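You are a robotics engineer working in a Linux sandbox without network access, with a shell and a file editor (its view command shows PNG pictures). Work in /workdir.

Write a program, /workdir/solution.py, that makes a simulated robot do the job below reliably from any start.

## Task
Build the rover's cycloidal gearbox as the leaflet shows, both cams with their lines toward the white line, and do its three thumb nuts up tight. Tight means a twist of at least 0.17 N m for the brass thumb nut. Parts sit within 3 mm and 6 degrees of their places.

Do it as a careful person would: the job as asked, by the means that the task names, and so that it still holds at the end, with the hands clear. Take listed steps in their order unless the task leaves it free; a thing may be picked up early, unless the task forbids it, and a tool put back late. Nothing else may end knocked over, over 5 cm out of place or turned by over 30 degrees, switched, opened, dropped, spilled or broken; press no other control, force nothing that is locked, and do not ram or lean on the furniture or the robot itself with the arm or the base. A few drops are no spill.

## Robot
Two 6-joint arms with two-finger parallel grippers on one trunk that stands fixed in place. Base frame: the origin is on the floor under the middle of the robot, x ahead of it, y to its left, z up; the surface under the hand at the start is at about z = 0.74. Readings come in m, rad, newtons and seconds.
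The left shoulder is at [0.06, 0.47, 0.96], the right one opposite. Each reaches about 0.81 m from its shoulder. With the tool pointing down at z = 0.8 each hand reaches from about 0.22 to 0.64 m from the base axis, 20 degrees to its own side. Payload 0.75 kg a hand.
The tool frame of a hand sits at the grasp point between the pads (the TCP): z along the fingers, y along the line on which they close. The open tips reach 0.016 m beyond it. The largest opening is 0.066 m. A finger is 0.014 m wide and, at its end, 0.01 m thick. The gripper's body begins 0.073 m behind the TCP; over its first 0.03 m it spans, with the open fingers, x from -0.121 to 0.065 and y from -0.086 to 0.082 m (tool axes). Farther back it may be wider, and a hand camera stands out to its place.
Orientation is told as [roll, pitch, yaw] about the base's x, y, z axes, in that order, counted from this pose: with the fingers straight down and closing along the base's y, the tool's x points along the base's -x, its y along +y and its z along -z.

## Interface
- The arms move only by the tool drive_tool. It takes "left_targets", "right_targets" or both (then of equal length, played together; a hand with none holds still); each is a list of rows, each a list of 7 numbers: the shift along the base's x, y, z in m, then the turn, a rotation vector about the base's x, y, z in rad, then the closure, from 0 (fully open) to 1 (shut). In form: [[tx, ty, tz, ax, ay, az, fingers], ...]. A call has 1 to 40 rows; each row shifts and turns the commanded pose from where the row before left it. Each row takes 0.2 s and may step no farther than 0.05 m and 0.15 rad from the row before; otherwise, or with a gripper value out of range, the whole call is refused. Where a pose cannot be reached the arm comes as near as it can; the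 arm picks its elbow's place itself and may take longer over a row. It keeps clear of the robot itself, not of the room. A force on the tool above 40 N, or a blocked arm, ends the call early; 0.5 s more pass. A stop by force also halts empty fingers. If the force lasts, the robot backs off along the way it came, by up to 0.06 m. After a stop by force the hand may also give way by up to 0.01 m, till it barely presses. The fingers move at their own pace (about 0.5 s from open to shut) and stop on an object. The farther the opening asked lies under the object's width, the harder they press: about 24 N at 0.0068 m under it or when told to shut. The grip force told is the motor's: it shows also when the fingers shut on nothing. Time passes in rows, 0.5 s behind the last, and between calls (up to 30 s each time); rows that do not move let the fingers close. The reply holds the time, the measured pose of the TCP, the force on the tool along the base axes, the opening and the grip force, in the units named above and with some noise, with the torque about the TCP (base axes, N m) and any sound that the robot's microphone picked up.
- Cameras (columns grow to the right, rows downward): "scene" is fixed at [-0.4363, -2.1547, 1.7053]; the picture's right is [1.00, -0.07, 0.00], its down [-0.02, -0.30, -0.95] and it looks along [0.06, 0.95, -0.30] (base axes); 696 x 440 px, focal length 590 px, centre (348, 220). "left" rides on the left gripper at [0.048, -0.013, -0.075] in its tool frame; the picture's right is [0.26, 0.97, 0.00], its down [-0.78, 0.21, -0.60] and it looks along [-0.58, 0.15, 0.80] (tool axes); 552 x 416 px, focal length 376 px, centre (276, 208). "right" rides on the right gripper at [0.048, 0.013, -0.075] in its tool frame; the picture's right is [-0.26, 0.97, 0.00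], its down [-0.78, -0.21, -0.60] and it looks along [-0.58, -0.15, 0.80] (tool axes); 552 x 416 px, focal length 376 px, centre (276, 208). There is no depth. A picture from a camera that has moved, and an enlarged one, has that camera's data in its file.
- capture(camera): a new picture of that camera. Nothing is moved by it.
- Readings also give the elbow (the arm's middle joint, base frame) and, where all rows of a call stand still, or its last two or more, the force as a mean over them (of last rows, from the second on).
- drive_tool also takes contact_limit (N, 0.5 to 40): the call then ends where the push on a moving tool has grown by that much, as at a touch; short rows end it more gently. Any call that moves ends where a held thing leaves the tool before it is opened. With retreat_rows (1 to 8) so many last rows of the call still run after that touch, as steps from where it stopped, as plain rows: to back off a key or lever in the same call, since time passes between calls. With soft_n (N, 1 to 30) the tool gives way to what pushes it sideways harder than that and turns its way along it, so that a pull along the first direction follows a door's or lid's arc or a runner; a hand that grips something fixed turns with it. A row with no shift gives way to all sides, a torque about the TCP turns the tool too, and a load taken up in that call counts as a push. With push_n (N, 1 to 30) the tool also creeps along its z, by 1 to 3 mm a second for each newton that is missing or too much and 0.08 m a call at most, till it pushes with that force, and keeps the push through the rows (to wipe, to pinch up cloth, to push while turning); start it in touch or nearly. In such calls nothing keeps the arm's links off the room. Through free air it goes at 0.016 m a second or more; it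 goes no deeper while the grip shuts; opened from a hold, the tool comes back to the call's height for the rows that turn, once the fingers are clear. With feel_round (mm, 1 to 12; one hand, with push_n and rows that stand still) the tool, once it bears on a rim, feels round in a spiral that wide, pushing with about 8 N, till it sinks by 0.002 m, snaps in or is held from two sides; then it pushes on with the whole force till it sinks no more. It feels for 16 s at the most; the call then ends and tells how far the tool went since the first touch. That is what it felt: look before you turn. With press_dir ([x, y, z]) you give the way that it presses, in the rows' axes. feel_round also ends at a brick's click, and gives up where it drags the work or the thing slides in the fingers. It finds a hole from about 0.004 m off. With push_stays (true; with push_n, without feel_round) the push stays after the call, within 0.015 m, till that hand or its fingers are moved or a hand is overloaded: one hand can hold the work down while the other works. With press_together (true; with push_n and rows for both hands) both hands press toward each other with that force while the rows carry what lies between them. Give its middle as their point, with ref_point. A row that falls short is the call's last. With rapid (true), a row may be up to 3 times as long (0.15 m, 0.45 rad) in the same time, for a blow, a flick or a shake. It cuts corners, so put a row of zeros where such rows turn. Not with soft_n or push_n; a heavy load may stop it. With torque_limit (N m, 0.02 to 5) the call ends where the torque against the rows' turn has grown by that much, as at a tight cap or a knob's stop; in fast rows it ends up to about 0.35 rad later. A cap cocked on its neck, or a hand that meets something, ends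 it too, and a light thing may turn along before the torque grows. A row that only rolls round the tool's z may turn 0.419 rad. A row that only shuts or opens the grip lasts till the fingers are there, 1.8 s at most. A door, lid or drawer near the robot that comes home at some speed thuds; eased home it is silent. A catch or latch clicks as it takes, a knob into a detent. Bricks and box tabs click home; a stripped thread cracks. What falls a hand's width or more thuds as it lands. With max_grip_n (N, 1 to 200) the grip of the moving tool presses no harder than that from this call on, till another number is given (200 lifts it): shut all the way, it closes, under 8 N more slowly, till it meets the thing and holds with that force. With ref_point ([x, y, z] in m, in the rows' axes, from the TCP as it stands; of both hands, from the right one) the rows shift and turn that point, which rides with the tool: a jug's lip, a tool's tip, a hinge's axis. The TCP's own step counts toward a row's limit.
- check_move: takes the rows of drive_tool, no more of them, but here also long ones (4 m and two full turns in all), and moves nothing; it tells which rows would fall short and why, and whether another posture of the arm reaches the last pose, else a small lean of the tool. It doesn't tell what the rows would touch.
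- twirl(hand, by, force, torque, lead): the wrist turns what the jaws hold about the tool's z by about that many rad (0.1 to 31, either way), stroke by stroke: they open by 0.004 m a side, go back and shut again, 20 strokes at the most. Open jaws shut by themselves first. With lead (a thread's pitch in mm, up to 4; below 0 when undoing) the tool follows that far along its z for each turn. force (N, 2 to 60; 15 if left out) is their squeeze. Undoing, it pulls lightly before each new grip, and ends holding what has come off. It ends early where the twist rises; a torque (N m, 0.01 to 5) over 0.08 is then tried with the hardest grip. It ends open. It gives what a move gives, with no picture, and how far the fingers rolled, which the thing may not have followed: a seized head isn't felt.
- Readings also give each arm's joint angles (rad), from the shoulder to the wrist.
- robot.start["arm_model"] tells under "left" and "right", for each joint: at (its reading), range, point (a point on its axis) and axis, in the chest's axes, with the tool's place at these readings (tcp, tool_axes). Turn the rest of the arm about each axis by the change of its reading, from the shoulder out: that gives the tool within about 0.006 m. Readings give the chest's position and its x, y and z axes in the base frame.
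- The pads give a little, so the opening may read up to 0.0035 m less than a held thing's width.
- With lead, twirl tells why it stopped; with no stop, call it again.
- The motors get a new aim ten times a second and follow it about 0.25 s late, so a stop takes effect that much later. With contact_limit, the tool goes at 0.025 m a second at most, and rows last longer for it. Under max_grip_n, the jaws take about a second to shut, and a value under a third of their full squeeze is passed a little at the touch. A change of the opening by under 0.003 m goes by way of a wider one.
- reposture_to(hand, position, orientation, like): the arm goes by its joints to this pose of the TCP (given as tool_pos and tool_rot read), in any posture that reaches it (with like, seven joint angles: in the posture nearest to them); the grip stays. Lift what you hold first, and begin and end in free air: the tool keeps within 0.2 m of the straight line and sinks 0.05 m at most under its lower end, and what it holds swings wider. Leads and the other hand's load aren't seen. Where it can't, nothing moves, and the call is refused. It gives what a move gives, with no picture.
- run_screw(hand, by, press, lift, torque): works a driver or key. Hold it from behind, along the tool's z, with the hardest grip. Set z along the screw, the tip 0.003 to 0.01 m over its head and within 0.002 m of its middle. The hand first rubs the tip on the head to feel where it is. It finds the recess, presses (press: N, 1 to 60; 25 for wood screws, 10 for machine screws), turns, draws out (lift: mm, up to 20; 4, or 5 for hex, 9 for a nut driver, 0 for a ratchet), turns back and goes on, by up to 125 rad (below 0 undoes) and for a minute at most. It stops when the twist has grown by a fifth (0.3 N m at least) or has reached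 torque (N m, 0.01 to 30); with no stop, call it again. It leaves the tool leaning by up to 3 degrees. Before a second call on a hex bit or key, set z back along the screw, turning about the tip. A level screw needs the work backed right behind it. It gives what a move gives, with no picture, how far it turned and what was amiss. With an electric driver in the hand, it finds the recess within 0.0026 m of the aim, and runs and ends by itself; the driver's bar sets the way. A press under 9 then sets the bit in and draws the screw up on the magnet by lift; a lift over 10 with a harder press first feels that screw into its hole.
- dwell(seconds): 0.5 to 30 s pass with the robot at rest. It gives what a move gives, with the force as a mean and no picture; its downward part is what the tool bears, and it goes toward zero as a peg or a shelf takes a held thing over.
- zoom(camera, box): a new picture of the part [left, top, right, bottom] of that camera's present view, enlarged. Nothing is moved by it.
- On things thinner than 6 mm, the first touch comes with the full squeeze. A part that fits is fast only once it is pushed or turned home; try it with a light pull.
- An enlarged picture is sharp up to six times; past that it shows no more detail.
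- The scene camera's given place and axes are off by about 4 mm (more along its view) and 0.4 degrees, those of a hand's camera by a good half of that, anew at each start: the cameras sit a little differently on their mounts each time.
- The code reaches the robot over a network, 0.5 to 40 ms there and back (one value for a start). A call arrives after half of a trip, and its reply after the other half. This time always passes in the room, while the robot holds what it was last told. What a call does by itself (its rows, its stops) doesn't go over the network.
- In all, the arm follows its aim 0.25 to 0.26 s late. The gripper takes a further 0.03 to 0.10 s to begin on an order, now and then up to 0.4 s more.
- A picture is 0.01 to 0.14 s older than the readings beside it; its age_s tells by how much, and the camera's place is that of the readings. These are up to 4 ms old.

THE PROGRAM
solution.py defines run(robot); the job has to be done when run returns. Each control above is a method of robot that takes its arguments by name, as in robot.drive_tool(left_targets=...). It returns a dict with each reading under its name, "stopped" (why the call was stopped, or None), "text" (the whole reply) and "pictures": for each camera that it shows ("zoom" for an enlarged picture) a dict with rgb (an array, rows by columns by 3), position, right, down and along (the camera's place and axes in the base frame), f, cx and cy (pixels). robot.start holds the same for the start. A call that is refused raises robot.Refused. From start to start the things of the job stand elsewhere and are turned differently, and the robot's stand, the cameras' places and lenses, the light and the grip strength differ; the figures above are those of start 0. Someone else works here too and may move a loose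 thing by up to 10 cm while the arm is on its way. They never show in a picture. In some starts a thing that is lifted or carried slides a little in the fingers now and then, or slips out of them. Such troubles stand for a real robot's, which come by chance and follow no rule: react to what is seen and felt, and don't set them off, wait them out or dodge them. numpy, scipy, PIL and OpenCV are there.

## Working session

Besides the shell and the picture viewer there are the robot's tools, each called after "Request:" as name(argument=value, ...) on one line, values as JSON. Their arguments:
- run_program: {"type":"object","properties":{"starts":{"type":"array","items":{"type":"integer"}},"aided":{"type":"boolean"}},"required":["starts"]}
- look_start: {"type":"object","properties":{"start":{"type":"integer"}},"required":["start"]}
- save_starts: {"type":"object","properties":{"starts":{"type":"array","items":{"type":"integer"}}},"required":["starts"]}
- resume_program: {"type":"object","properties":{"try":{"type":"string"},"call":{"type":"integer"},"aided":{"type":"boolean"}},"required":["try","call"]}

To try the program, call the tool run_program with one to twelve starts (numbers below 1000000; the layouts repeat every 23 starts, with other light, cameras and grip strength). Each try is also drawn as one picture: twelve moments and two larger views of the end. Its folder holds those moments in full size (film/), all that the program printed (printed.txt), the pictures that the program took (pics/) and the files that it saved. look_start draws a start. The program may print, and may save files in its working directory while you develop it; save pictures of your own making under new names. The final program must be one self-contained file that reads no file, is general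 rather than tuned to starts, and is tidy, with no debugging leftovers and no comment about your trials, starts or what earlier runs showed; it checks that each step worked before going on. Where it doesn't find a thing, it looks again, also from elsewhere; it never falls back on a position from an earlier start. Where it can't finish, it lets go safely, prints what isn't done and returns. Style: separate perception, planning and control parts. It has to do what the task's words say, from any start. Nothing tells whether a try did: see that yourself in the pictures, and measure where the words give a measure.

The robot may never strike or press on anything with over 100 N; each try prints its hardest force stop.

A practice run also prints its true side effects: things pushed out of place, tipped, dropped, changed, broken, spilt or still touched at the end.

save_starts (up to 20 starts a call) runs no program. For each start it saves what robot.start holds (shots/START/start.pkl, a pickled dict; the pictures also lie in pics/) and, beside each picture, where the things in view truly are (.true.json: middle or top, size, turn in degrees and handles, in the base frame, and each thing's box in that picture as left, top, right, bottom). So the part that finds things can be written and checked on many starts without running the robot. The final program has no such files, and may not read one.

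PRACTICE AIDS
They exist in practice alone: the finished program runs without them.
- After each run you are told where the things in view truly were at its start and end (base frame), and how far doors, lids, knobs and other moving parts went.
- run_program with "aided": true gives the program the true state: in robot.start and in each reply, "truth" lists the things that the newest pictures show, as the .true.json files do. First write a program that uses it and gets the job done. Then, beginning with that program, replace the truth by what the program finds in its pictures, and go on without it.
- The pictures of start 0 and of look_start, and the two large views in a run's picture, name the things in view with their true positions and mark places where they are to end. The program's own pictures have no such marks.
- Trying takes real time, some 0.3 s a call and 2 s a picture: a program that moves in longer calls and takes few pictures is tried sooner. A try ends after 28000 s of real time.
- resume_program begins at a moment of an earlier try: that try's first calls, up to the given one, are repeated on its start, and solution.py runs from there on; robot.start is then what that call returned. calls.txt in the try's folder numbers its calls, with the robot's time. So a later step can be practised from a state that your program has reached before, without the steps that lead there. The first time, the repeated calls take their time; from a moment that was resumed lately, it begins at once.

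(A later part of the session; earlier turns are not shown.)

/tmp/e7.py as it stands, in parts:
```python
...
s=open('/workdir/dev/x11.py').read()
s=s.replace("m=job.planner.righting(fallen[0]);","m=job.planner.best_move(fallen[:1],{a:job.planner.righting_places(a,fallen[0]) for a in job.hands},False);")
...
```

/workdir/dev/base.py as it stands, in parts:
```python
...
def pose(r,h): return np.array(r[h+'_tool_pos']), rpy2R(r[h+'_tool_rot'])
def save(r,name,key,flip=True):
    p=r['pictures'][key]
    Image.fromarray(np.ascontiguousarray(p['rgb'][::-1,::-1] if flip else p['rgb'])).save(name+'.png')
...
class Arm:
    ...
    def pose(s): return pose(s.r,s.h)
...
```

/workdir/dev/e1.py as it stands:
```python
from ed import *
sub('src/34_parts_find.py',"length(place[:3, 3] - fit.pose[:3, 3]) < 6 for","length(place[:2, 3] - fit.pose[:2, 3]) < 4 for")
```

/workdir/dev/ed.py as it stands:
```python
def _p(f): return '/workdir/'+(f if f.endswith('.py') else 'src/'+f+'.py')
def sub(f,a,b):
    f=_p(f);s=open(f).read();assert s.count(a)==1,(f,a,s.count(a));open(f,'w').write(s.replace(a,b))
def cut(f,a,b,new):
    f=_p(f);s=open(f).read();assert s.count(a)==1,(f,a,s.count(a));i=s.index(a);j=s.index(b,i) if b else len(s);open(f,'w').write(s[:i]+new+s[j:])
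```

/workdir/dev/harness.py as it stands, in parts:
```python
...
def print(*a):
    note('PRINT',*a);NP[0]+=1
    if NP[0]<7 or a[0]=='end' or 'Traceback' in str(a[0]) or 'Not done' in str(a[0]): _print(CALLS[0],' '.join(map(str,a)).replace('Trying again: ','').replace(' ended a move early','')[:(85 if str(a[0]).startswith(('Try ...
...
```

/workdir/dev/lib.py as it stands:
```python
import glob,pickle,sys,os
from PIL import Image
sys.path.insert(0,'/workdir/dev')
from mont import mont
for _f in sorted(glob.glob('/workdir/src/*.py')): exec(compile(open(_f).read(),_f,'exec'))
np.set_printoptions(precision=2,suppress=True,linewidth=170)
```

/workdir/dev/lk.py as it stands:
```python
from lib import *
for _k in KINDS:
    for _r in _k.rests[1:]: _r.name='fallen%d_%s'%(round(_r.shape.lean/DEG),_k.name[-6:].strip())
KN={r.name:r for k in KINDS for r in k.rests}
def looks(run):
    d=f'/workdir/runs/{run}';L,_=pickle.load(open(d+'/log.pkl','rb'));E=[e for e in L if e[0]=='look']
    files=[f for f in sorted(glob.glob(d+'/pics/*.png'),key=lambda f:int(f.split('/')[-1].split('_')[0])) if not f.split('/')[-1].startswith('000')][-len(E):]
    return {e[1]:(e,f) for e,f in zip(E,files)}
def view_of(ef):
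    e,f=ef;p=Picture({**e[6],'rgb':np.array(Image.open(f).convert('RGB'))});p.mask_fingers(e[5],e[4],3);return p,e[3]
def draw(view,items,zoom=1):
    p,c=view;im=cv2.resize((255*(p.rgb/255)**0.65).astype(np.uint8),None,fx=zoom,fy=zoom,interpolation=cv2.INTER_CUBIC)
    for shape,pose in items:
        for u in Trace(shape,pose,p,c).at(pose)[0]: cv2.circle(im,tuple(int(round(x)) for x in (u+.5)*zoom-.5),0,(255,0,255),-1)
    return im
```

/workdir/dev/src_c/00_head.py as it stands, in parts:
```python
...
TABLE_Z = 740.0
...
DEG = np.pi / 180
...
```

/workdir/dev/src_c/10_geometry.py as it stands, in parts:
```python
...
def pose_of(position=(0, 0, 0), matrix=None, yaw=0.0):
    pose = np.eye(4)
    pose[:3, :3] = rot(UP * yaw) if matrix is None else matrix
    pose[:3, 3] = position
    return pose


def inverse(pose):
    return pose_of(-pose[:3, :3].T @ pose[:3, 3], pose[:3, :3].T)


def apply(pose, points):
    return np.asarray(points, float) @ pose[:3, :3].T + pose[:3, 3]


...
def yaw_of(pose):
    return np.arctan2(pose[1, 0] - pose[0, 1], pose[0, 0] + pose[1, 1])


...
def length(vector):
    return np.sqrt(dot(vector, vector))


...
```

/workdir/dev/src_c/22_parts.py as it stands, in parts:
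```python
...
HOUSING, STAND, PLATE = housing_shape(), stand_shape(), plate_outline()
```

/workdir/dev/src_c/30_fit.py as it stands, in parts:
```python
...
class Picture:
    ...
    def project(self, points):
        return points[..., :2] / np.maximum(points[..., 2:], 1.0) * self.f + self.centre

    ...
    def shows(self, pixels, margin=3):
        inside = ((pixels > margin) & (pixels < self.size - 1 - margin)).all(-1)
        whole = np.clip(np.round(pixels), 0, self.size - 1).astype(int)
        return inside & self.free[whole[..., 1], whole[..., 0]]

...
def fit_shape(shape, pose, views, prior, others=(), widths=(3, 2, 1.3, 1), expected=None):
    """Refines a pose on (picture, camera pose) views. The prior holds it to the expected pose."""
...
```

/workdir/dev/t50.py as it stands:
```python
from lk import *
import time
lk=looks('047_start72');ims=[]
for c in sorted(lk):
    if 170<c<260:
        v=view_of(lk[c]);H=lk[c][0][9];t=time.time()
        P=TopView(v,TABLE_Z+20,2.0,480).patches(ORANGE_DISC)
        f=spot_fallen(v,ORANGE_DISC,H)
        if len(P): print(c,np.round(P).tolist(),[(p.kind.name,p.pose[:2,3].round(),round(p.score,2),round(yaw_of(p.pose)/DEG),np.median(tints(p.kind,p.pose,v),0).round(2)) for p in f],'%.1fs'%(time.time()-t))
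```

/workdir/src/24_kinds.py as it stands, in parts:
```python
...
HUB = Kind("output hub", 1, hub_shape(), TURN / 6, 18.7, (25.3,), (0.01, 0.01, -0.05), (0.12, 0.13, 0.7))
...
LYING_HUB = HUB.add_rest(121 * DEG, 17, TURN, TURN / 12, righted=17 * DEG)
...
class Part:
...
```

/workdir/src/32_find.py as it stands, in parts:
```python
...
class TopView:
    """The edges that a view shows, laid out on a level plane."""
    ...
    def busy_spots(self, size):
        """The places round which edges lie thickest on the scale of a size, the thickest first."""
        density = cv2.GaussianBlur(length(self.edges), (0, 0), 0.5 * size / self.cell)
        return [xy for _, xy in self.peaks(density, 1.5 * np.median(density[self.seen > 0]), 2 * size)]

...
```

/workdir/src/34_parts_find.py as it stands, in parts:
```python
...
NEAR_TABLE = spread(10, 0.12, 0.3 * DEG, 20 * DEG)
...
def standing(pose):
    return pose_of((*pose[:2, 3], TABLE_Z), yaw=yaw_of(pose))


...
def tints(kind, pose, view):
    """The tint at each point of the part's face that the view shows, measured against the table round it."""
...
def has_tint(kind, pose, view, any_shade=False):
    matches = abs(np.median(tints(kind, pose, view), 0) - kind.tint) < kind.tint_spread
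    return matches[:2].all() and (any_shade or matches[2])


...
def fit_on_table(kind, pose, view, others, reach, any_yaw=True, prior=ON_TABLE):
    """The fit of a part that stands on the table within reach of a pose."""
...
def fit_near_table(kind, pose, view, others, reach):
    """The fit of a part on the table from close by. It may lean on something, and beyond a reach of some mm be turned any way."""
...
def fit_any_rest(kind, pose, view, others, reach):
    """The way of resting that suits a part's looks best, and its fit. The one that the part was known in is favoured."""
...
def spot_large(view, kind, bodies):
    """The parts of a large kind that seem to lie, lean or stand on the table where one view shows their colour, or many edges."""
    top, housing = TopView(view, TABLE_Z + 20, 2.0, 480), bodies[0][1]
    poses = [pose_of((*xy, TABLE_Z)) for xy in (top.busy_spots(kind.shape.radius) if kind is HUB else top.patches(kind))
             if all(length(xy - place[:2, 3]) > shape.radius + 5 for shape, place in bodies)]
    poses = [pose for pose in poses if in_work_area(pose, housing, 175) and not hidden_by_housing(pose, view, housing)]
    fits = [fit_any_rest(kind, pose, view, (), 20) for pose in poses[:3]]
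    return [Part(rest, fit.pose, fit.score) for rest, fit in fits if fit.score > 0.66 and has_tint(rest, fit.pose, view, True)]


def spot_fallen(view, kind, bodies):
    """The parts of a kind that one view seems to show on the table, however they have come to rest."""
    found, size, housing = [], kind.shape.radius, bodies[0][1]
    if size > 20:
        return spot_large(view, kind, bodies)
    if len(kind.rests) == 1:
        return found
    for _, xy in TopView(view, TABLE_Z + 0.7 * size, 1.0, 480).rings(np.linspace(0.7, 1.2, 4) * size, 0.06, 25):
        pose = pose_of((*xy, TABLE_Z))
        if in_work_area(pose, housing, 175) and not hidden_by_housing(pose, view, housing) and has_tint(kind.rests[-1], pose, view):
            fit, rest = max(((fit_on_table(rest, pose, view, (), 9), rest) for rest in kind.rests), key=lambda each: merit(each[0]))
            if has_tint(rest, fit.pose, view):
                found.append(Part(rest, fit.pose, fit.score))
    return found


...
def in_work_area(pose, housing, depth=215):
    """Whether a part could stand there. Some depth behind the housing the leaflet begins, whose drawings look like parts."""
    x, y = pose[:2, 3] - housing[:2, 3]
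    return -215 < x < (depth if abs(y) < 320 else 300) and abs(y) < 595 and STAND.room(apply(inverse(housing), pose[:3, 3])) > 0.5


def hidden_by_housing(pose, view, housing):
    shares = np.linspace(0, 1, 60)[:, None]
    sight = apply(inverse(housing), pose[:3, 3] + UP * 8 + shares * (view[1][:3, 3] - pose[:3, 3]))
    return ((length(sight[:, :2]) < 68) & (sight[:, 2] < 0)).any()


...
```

```bash
cd /workdir/dev && cat > t52.py <<'E'
from lk import *
import time
cases=[('051_start116',(458,216)),('051_start118',(370,-267)),('051_start121',(321,154))]
ims=[]
for run,at in cases:
    lk=looks(run);t0=[int(l.split()[0]) for l in open(f'/workdir/runs/{run}/notes.txt') if 'TIPPED' in l][-1];n=0
    for c in sorted(lk):
        if c>t0 and n<4:
            e=lk[c][0];v=view_of(lk[c]);H=e[9];B=[(HOUSING,H)]+[(KN[n_].shape,p) for n_,p,s in e[10]]
            u=v[0].project(apply(inverse(v[1]),[*at,760.]))
            if not v[0].shows(u[None])[0]: continue
            n+=1;P=TopView(v,TABLE_Z+20,2.0,480).busy_spots(25.7)
            f=spot_fallen(v,HUB,B)
            g=fit_on_table(LYING_HUB,pose_of((*at,TABLE_Z)),v,(),20)
            print(run[-3:],c,len(P),[(i,int(length(p-at))) for i,p in enumerate(P) if length(p-at)<40],[(p.kind.name[:8],round(float(p.score),2)) for p in f],'direct %.2f'%g.score,g.pose[:2,3].round(),round(yaw_of(g.pose)/DEG))
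            if n<3:
                im=draw(v,[(LYING_HUB.shape,g.pose)],3);x,y=np.clip((u*3).astype(int),150,[552*3-150,416*3-150]);im0=draw(v,[],3)
                ims.append(np.vstack([im0[y-150:y+150,x-150:x+150],im[y-150:y+150,x-150:x+150]]))
Image.fromarray(np.hstack(ims)).save('/workdir/pics/a.png')
E
python t52.py; grep -h -A8 TIPPED ../runs/051_start116/notes.txt | cut -c1-100
```

```text
116 127 7 [(1, 4)] [] direct 0.79 [454. 215.] -33
116 129 9 [(0, 36), (1, 13)] [('fallen12', 0.81)] direct 0.82 [454. 215.] -34
116 131 8 [(1, 18)] [] direct 0.88 [454. 215.] -33
116 134 8 [] [] direct 0.91 [454. 215.] -34
118 200 9 [(1, 8)] [] direct 0.58 [ 364. -274.] 44
118 203 6 [(2, 7)] [] direct 0.63 [ 363. -274.] 44
118 205 5 [(2, 11)] [] direct 0.61 [ 364. -275.] 45
118 207 10 [(4, 35), (6, 26)] [] direct 0.57 [ 363. -276.] 93
121 166 5 [(1, 16)] [] direct 0.74 [317. 159.] -48
121 168 8 [(2, 25)] [] direct 0.78 [317. 159.] -50
121 170 5 [(1, 15)] [] direct 0.74 [317. 159.] -48
121 174 5 [(4, 33)] [] direct 0.69 [317. 161.] -39
125 TIPPED
127 LOOKAT [496. 226. 740.]
127  locate output hu 0.45 386 [-2.7   2.29  0.01] 39.8 
129 LOOKAT [496. 226. 740.]
129  locate output hu 0.46 296 [ 0.69  6.41 -0.01] 31.7 
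129  locate output hu 0.61 366 [-5.57 -4.61 -0.  ] 54.7 
129  locate output hu 0.20 270 [ 4.16  2.85 -0.  ] -1.5 
131 LOOKAT [503. 231. 740.]
131  locate output hu 0.29 262 [-10.94  -3.04  -0.  ] 20.3 
```

```bash
cd /workdir/dev && cat > t53.py <<'E'
from lk import *
cases=[('051_start116',(454,215),(127,129,131,134)),('051_start118',(364,-274),(200,203,205)),('051_start121',(317,159),(166,168,170))]
for run,at,cs in cases:
    lk=looks(run)
    for c in cs:
        e=lk[c][0];v=view_of(lk[c]);H=e[9];B=[(HOUSING,H)]+[(KN[n_].shape,p) for n_,p,s in e[10]]
        P=TopView(v,TABLE_Z+20,2.0,480).busy_spots(25.7);p=min(P,key=lambda p:length(p-at));pose=pose_of((*p,TABLE_Z))
        near=min(length(p-pl[:2,3])-s.radius for s,pl in B)
        u=fit_near_table(HUB,pose,v,(),20);g=fit_on_table(LYING_HUB,pose,v,(),20);h=fit_shape(LYING_HUB.shape,g.pose,[v],NEAR_TABLE)
        print(run[-3:],c,'off %d near %d'%(length(p-at),near),in_work_area(pose,H,175),hidden_by_housing(pose,v,H),'up %.2f %d'%(u.score,u.count),'ly %.2f %.2f %d'%(g.score,h.score,h.count),round(yaw_of(g.pose)/DEG),np.median(tints(LYING_HUB,g.pose,v),0).round(2))
E
python t53.py
```

```text
116 127 off 8 near 13 True False up 0.45 386 ly 0.57 0.59 314 -33 [ 0.01  0.02 -0.21]
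116 129 off 17 near 24 True False up 0.61 366 ly 0.83 0.81 323 -34 [-0.01  0.01 -0.1 ]
116 131 off 16 near 1 True False up 0.54 394 ly 0.56 0.59 338 -46 [ 0.02  0.02 -0.13]
116 134 off 41 near 12 True False up 0.42 286 ly 0.48 0.46 225 -83 [-0.01  0.01 -0.14]
118 200 off 11 near 13 True False up 0.48 397 ly 0.56 0.58 355 46 [ 0.01 -0.02 -0.16]
118 203 off 10 near 15 True False up 0.51 370 ly 0.61 0.61 322 44 [ 0.06 -0.05 -0.21]
118 205 off 11 near 12 True False up 0.46 387 ly 0.58 0.58 346 45 [ 0.02 -0.02 -0.22]
121 166 off 19 near 5 True False up 0.53 388 ly 0.49 0.49 276 30 [ 0.01  0.01 -0.29]
121 168 off 27 near -3 True False up 0.52 384 ly 0.54 0.60 241 -131 [ 0.01 -0.01 -0.38]
121 170 off 18 near 9 True False up 0.51 397 ly 0.57 0.56 244 20 [ 0.01 -0.01 -0.23]
```

View /workdir/pics/a.png

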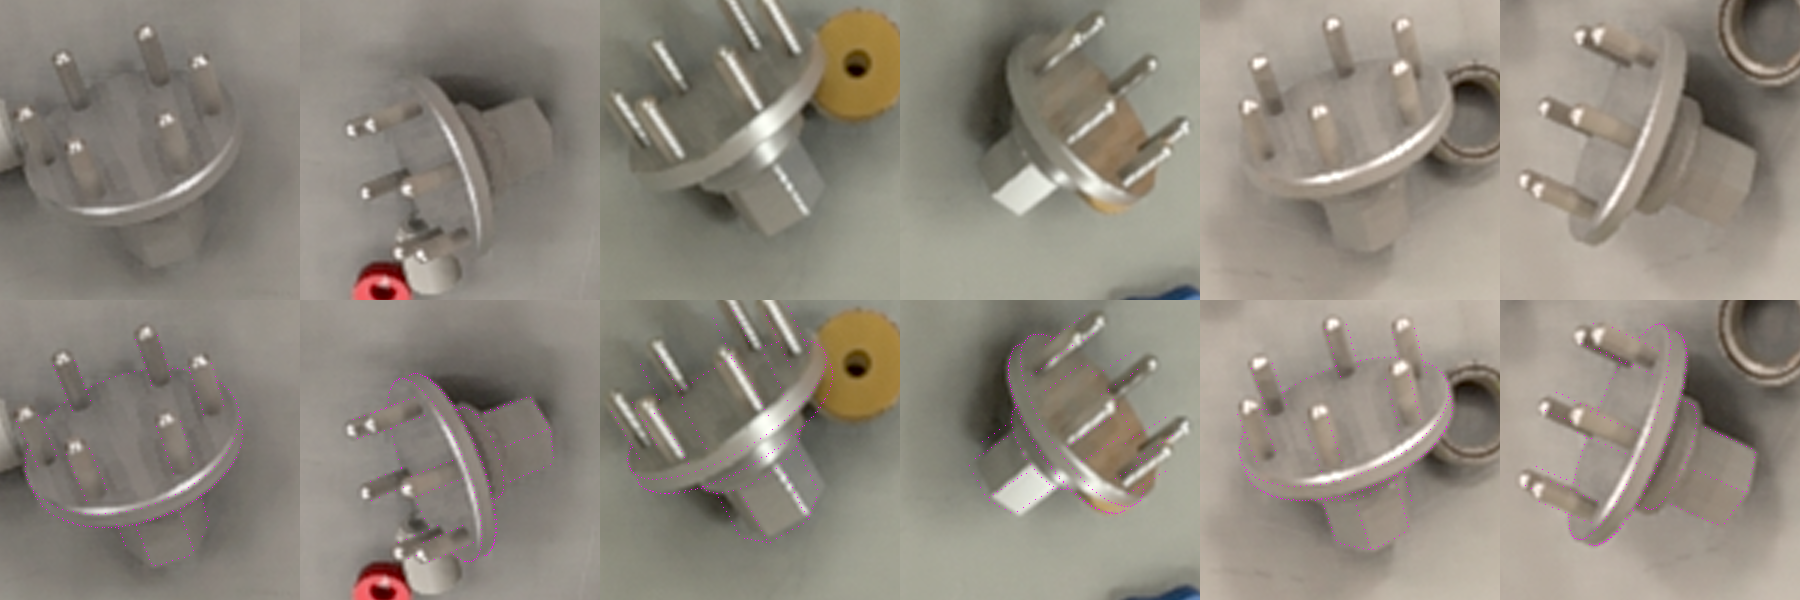

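```bash
cd /workdir && cat > /tmp/e.py <<'E'
import sys;sys.path.insert(0,'/workdir/dev')
from ed import *
sub('34_parts_find','''> shape.radius + 5 for shape''','''> 0.7 * shape.radius for shape''')
cut('34_parts_find','''    fits = [fit_any_rest(kind, pose, view, (), 20) for pose in poses[:3]]''','''def spot_fallen''','''    found = []
    for pose, rest in itertools.product(poses[:3], kind.rests):
        fit = fit_near_table(rest, standing(fit_on_table(rest, pose, view, (), 28).pose), view, (), 12)
        if fit.score > (0.66 if rest is kind else 0.55) and has_tint(rest, fit.pose, view, True):
            found.append(Part(rest, fit.pose, fit.score))
    return found


''')
E
python /tmp/e.py && cd dev && sed -i 's/n<4:/n<5:/; /g=fit_on_table/d; /if n<3/,$d; s/,.direct %.2f.%g.score.*$/,"%.0fs"%(time.time()-t))/; s/            n+=1;P=/            n+=1;t=time.time();P=/' t52.py && (python t52.py & python t50.py | grep -v "\[\] " | cut -c1-110; wait)
```

```text
116 127 7 [(1, 4)] [('fallen12', 0.74)] 14s
116 129 9 [(0, 36), (1, 13)] [('fallen12', 0.62), ('fallen12', 0.82)] 14s
116 131 8 [(1, 18)] [('fallen12', 0.88)] 15s
116 134 8 [] [] 15s
116 136 10 [(0, 38)] [] 18s
118 200 9 [(1, 8)] [('fallen12', 0.66)] 20s
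118 203 6 [(2, 7)] [('fallen12', 0.82)] 11s
118 205 5 [(2, 11)] [('fallen12', 0.59)] 12s
118 207 10 [(4, 35), (6, 26)] [('fallen12', 0.6)] 14s
118 214 5 [(1, 10)] [('fallen12', 0.78)] 9s
121 166 5 [(1, 16)] [('fallen12', 0.8)] 13s
121 168 8 [(2, 25)] [('fallen12', 0.57)] 18s
121 170 5 [(1, 15)] [('fallen12', 0.78)] 5s
121 174 5 [(4, 33)] [('fallen12', 0.57)] 10s
121 177 2 [(0, 19)] [('fallen12', 0.71)] 9sTraceback (most recent call last):
  File "/workdir/dev/t50.py", line 8, in <module>
    f=spot_fallen(v,ORANGE_DISC,H)
  File "/workdir/src/34_parts_find.py", line 208, in spot_fallen
    return spot_large(view, kind, bodies)
  File "/workdir/src/34_parts_find.py", line 194, in spot_large
    if all(length(xy - place[:2, 3]) > 0.7 * shape.radius for shape, place in bodies)]
       ~~~^^^^^^^^^^^^^^^^^^^^^^^^^^^^^^^^^^^^^^^^^^^^^^^^^^^^^^^^^^^^^^^^^^^^^^^^^^^
  File "/workdir/src/34_parts_find.py", line 194, in <genexpr>
    if all(length(xy - place[:2, 3]) > 0.7 * shape.radius for shape, place in bodies)]
                                                              ^^^^^^^^^^^^
ValueError: too many values to unpack (expected 2)
```

```bash
cd /workdir && ls && ls dev src && wc -l src/* && cat dev/t50.py && cat dev/t51.py && cat dev/build.py && cat dev/mk.py
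```

```text
dev
pics
runs
shots
solution.py
src
start0
dev:
an1.py
an10.py
an11.py
an12.py
an13.py
an14.py
an2.py
an3.py
an4.py
an5.py
an6.py
an7.py
an8.py
an9.py
base.py
base2.py
build.py
c1.py
cams.pkl
cams2.pkl
cy.py
det0.py
dims.py
dims2.py
e1.py
ed.py
fake.py
fing.py
fr.py
fr2.py
fr3.py
h008.pkl
h008b.pkl
harness.py
hb.py
kin0.py
lay0.pkl
lay10.pkl
lay11.pkl
lay2.pkl
lay3.pkl
lay5.pkl
lay6.pkl
lay7.pkl
lay8.pkl
lay9.pkl
layouts.py
lays.pkl
lib.py
lk.py
mk.py
mont.py
ns.py
nt.sh
pk.py
plot.py
sl.py
src_a
src_b
src_c
sv.py
t1.py
t10.py
t11.py
t12.py
t13.py
t14.py
t15.py
t16.py
t17.py
t18.py
t19.py
t2.py
t20.py
t21.py
t22.py
t23.py
t24.py
t25.py
t26.py
t27.py
t28.py
t29.py
t3.py
t30.py
t31.py
t32.py
t33.py
t34.py
t35.py
t36.py
t4.py
t40.py
t41.py
t42.py
t43.py
t44.py
t45.py
t5.py
t50.py
t51.py
t52.py
t53.py
t6.py
t7.py
t8.py
t9.py
tq.py
tw.py
vw.py
x1.py
x10.py
x11.py
x12.py
x13.py
x14.py
x15.py
x16.py
x2.py
x3.py
x4.py
x5.py
x6.py
x7.py
x8.py
x9.py

src:
00_head.py
10_geometry.py
20_shape.py
22_parts.py
24_kinds.py
30_fit.py
32_find.py
34_parts_find.py
36_calibration.py
40_linkage.py
42_room.py
44_plan.py
50_arm.py
52_hand.py
60_job.py
    28 src/00_head.py
    65 src/10_geometry.py
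   129 src/20_shape.py
   186 src/22_parts.py
    74 src/24_kinds.py
   188 src/30_fit.py
   102 src/32_find.py
   272 src/34_parts_find.py
    54 src/36_calibration.py
   100 src/40_linkage.py
   103 src/42_room.py
   349 src/44_plan.py
   187 src/50_arm.py
   310 src/52_hand.py
   290 src/60_job.py
  2437 total
from lk import *
import time
lk=looks('047_start72');ims=[]
for c in sorted(lk):
    if 170<c<260:
        v=view_of(lk[c]);H=lk[c][0][9];t=time.time()
        P=TopView(v,TABLE_Z+20,2.0,480).patches(ORANGE_DISC)
        f=spot_fallen(v,ORANGE_DISC,H)
        if len(P): print(c,np.round(P).tolist(),[(p.kind.name,p.pose[:2,3].round(),round(p.score,2),round(yaw_of(p.pose)/DEG),np.median(tints(p.kind,p.pose,v),0).round(2)) for p in f],'%.1fs'%(time.time()-t))
from lk import *
import time
lk=looks('050_start115');ims=[]
for c in sorted(lk):
    if 420<c<480:
        e=lk[c][0];v=view_of(lk[c]);H=e[9];t=time.time();B=[(HOUSING,H)]+[(KN[n].shape,p) for n,p,s in e[10]]
        P=TopView(v,TABLE_Z+20,2.0,480).busy_spots(25.7)
        f=spot_fallen(v,HUB,B)
        u=v[0].project(apply(inverse(v[1]),[534,233,760.]))
        print(c,'vis' if v[0].shows(u[None])[0] else '   ',len(P),[(i,int(length(p-(534,233)))) for i,p in enumerate(P) if length(p-(534,233))<40],[(p.kind.name[:8],p.pose[:2,3].round().tolist(),round(float(p.score),2),round(yaw_of(p.pose)/DEG)) for p in f],'%.1fs'%(time.time()-t))
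        for p in f:
            if p.score>0.55: ims.append(draw(v,[(p.kind.shape,p.pose)]))
if ims: Image.fromarray(np.hstack(ims[:3])).save('/workdir/pics/a.png')
import glob,sys
src=''.join(open(f).read() for f in sorted(glob.glob('/workdir/src/*.py')))
for extra in sys.argv[1:]: src+='\n'+open(extra).read()
open('/workdir/solution.py','w').write(src.rstrip()+'\n')
compile(src,'solution.py','exec');print(len(src.splitlines()),'lines')
"""mk.py FIRST LAST [run call] [extra.py]: builds a practice solution"""
import glob,sys,pickle,base64,zlib
a=sys.argv[1:];extra=''.join(open(x).read() for x in a if x.endswith('.py'));a=[x for x in a if not x.endswith('.py')]
src=''.join(open(f).read() for f in sorted(glob.glob('/workdir/src/*.py')))
st=[base64.b64encode(zlib.compress(pickle.load(open(f'/workdir/runs/{r}/log.pkl','rb'))[1][int(c)])) for r,c in zip(a[2::2],a[3::2])]
src+=f'\nFIRST,LAST={a[0]},{a[1]}\nSTATE={st!r}\n'+open('/workdir/dev/harness.py').read()+extra
open('/workdir/solution.py','w').write(src);compile(src,'solution.py','exec')
```

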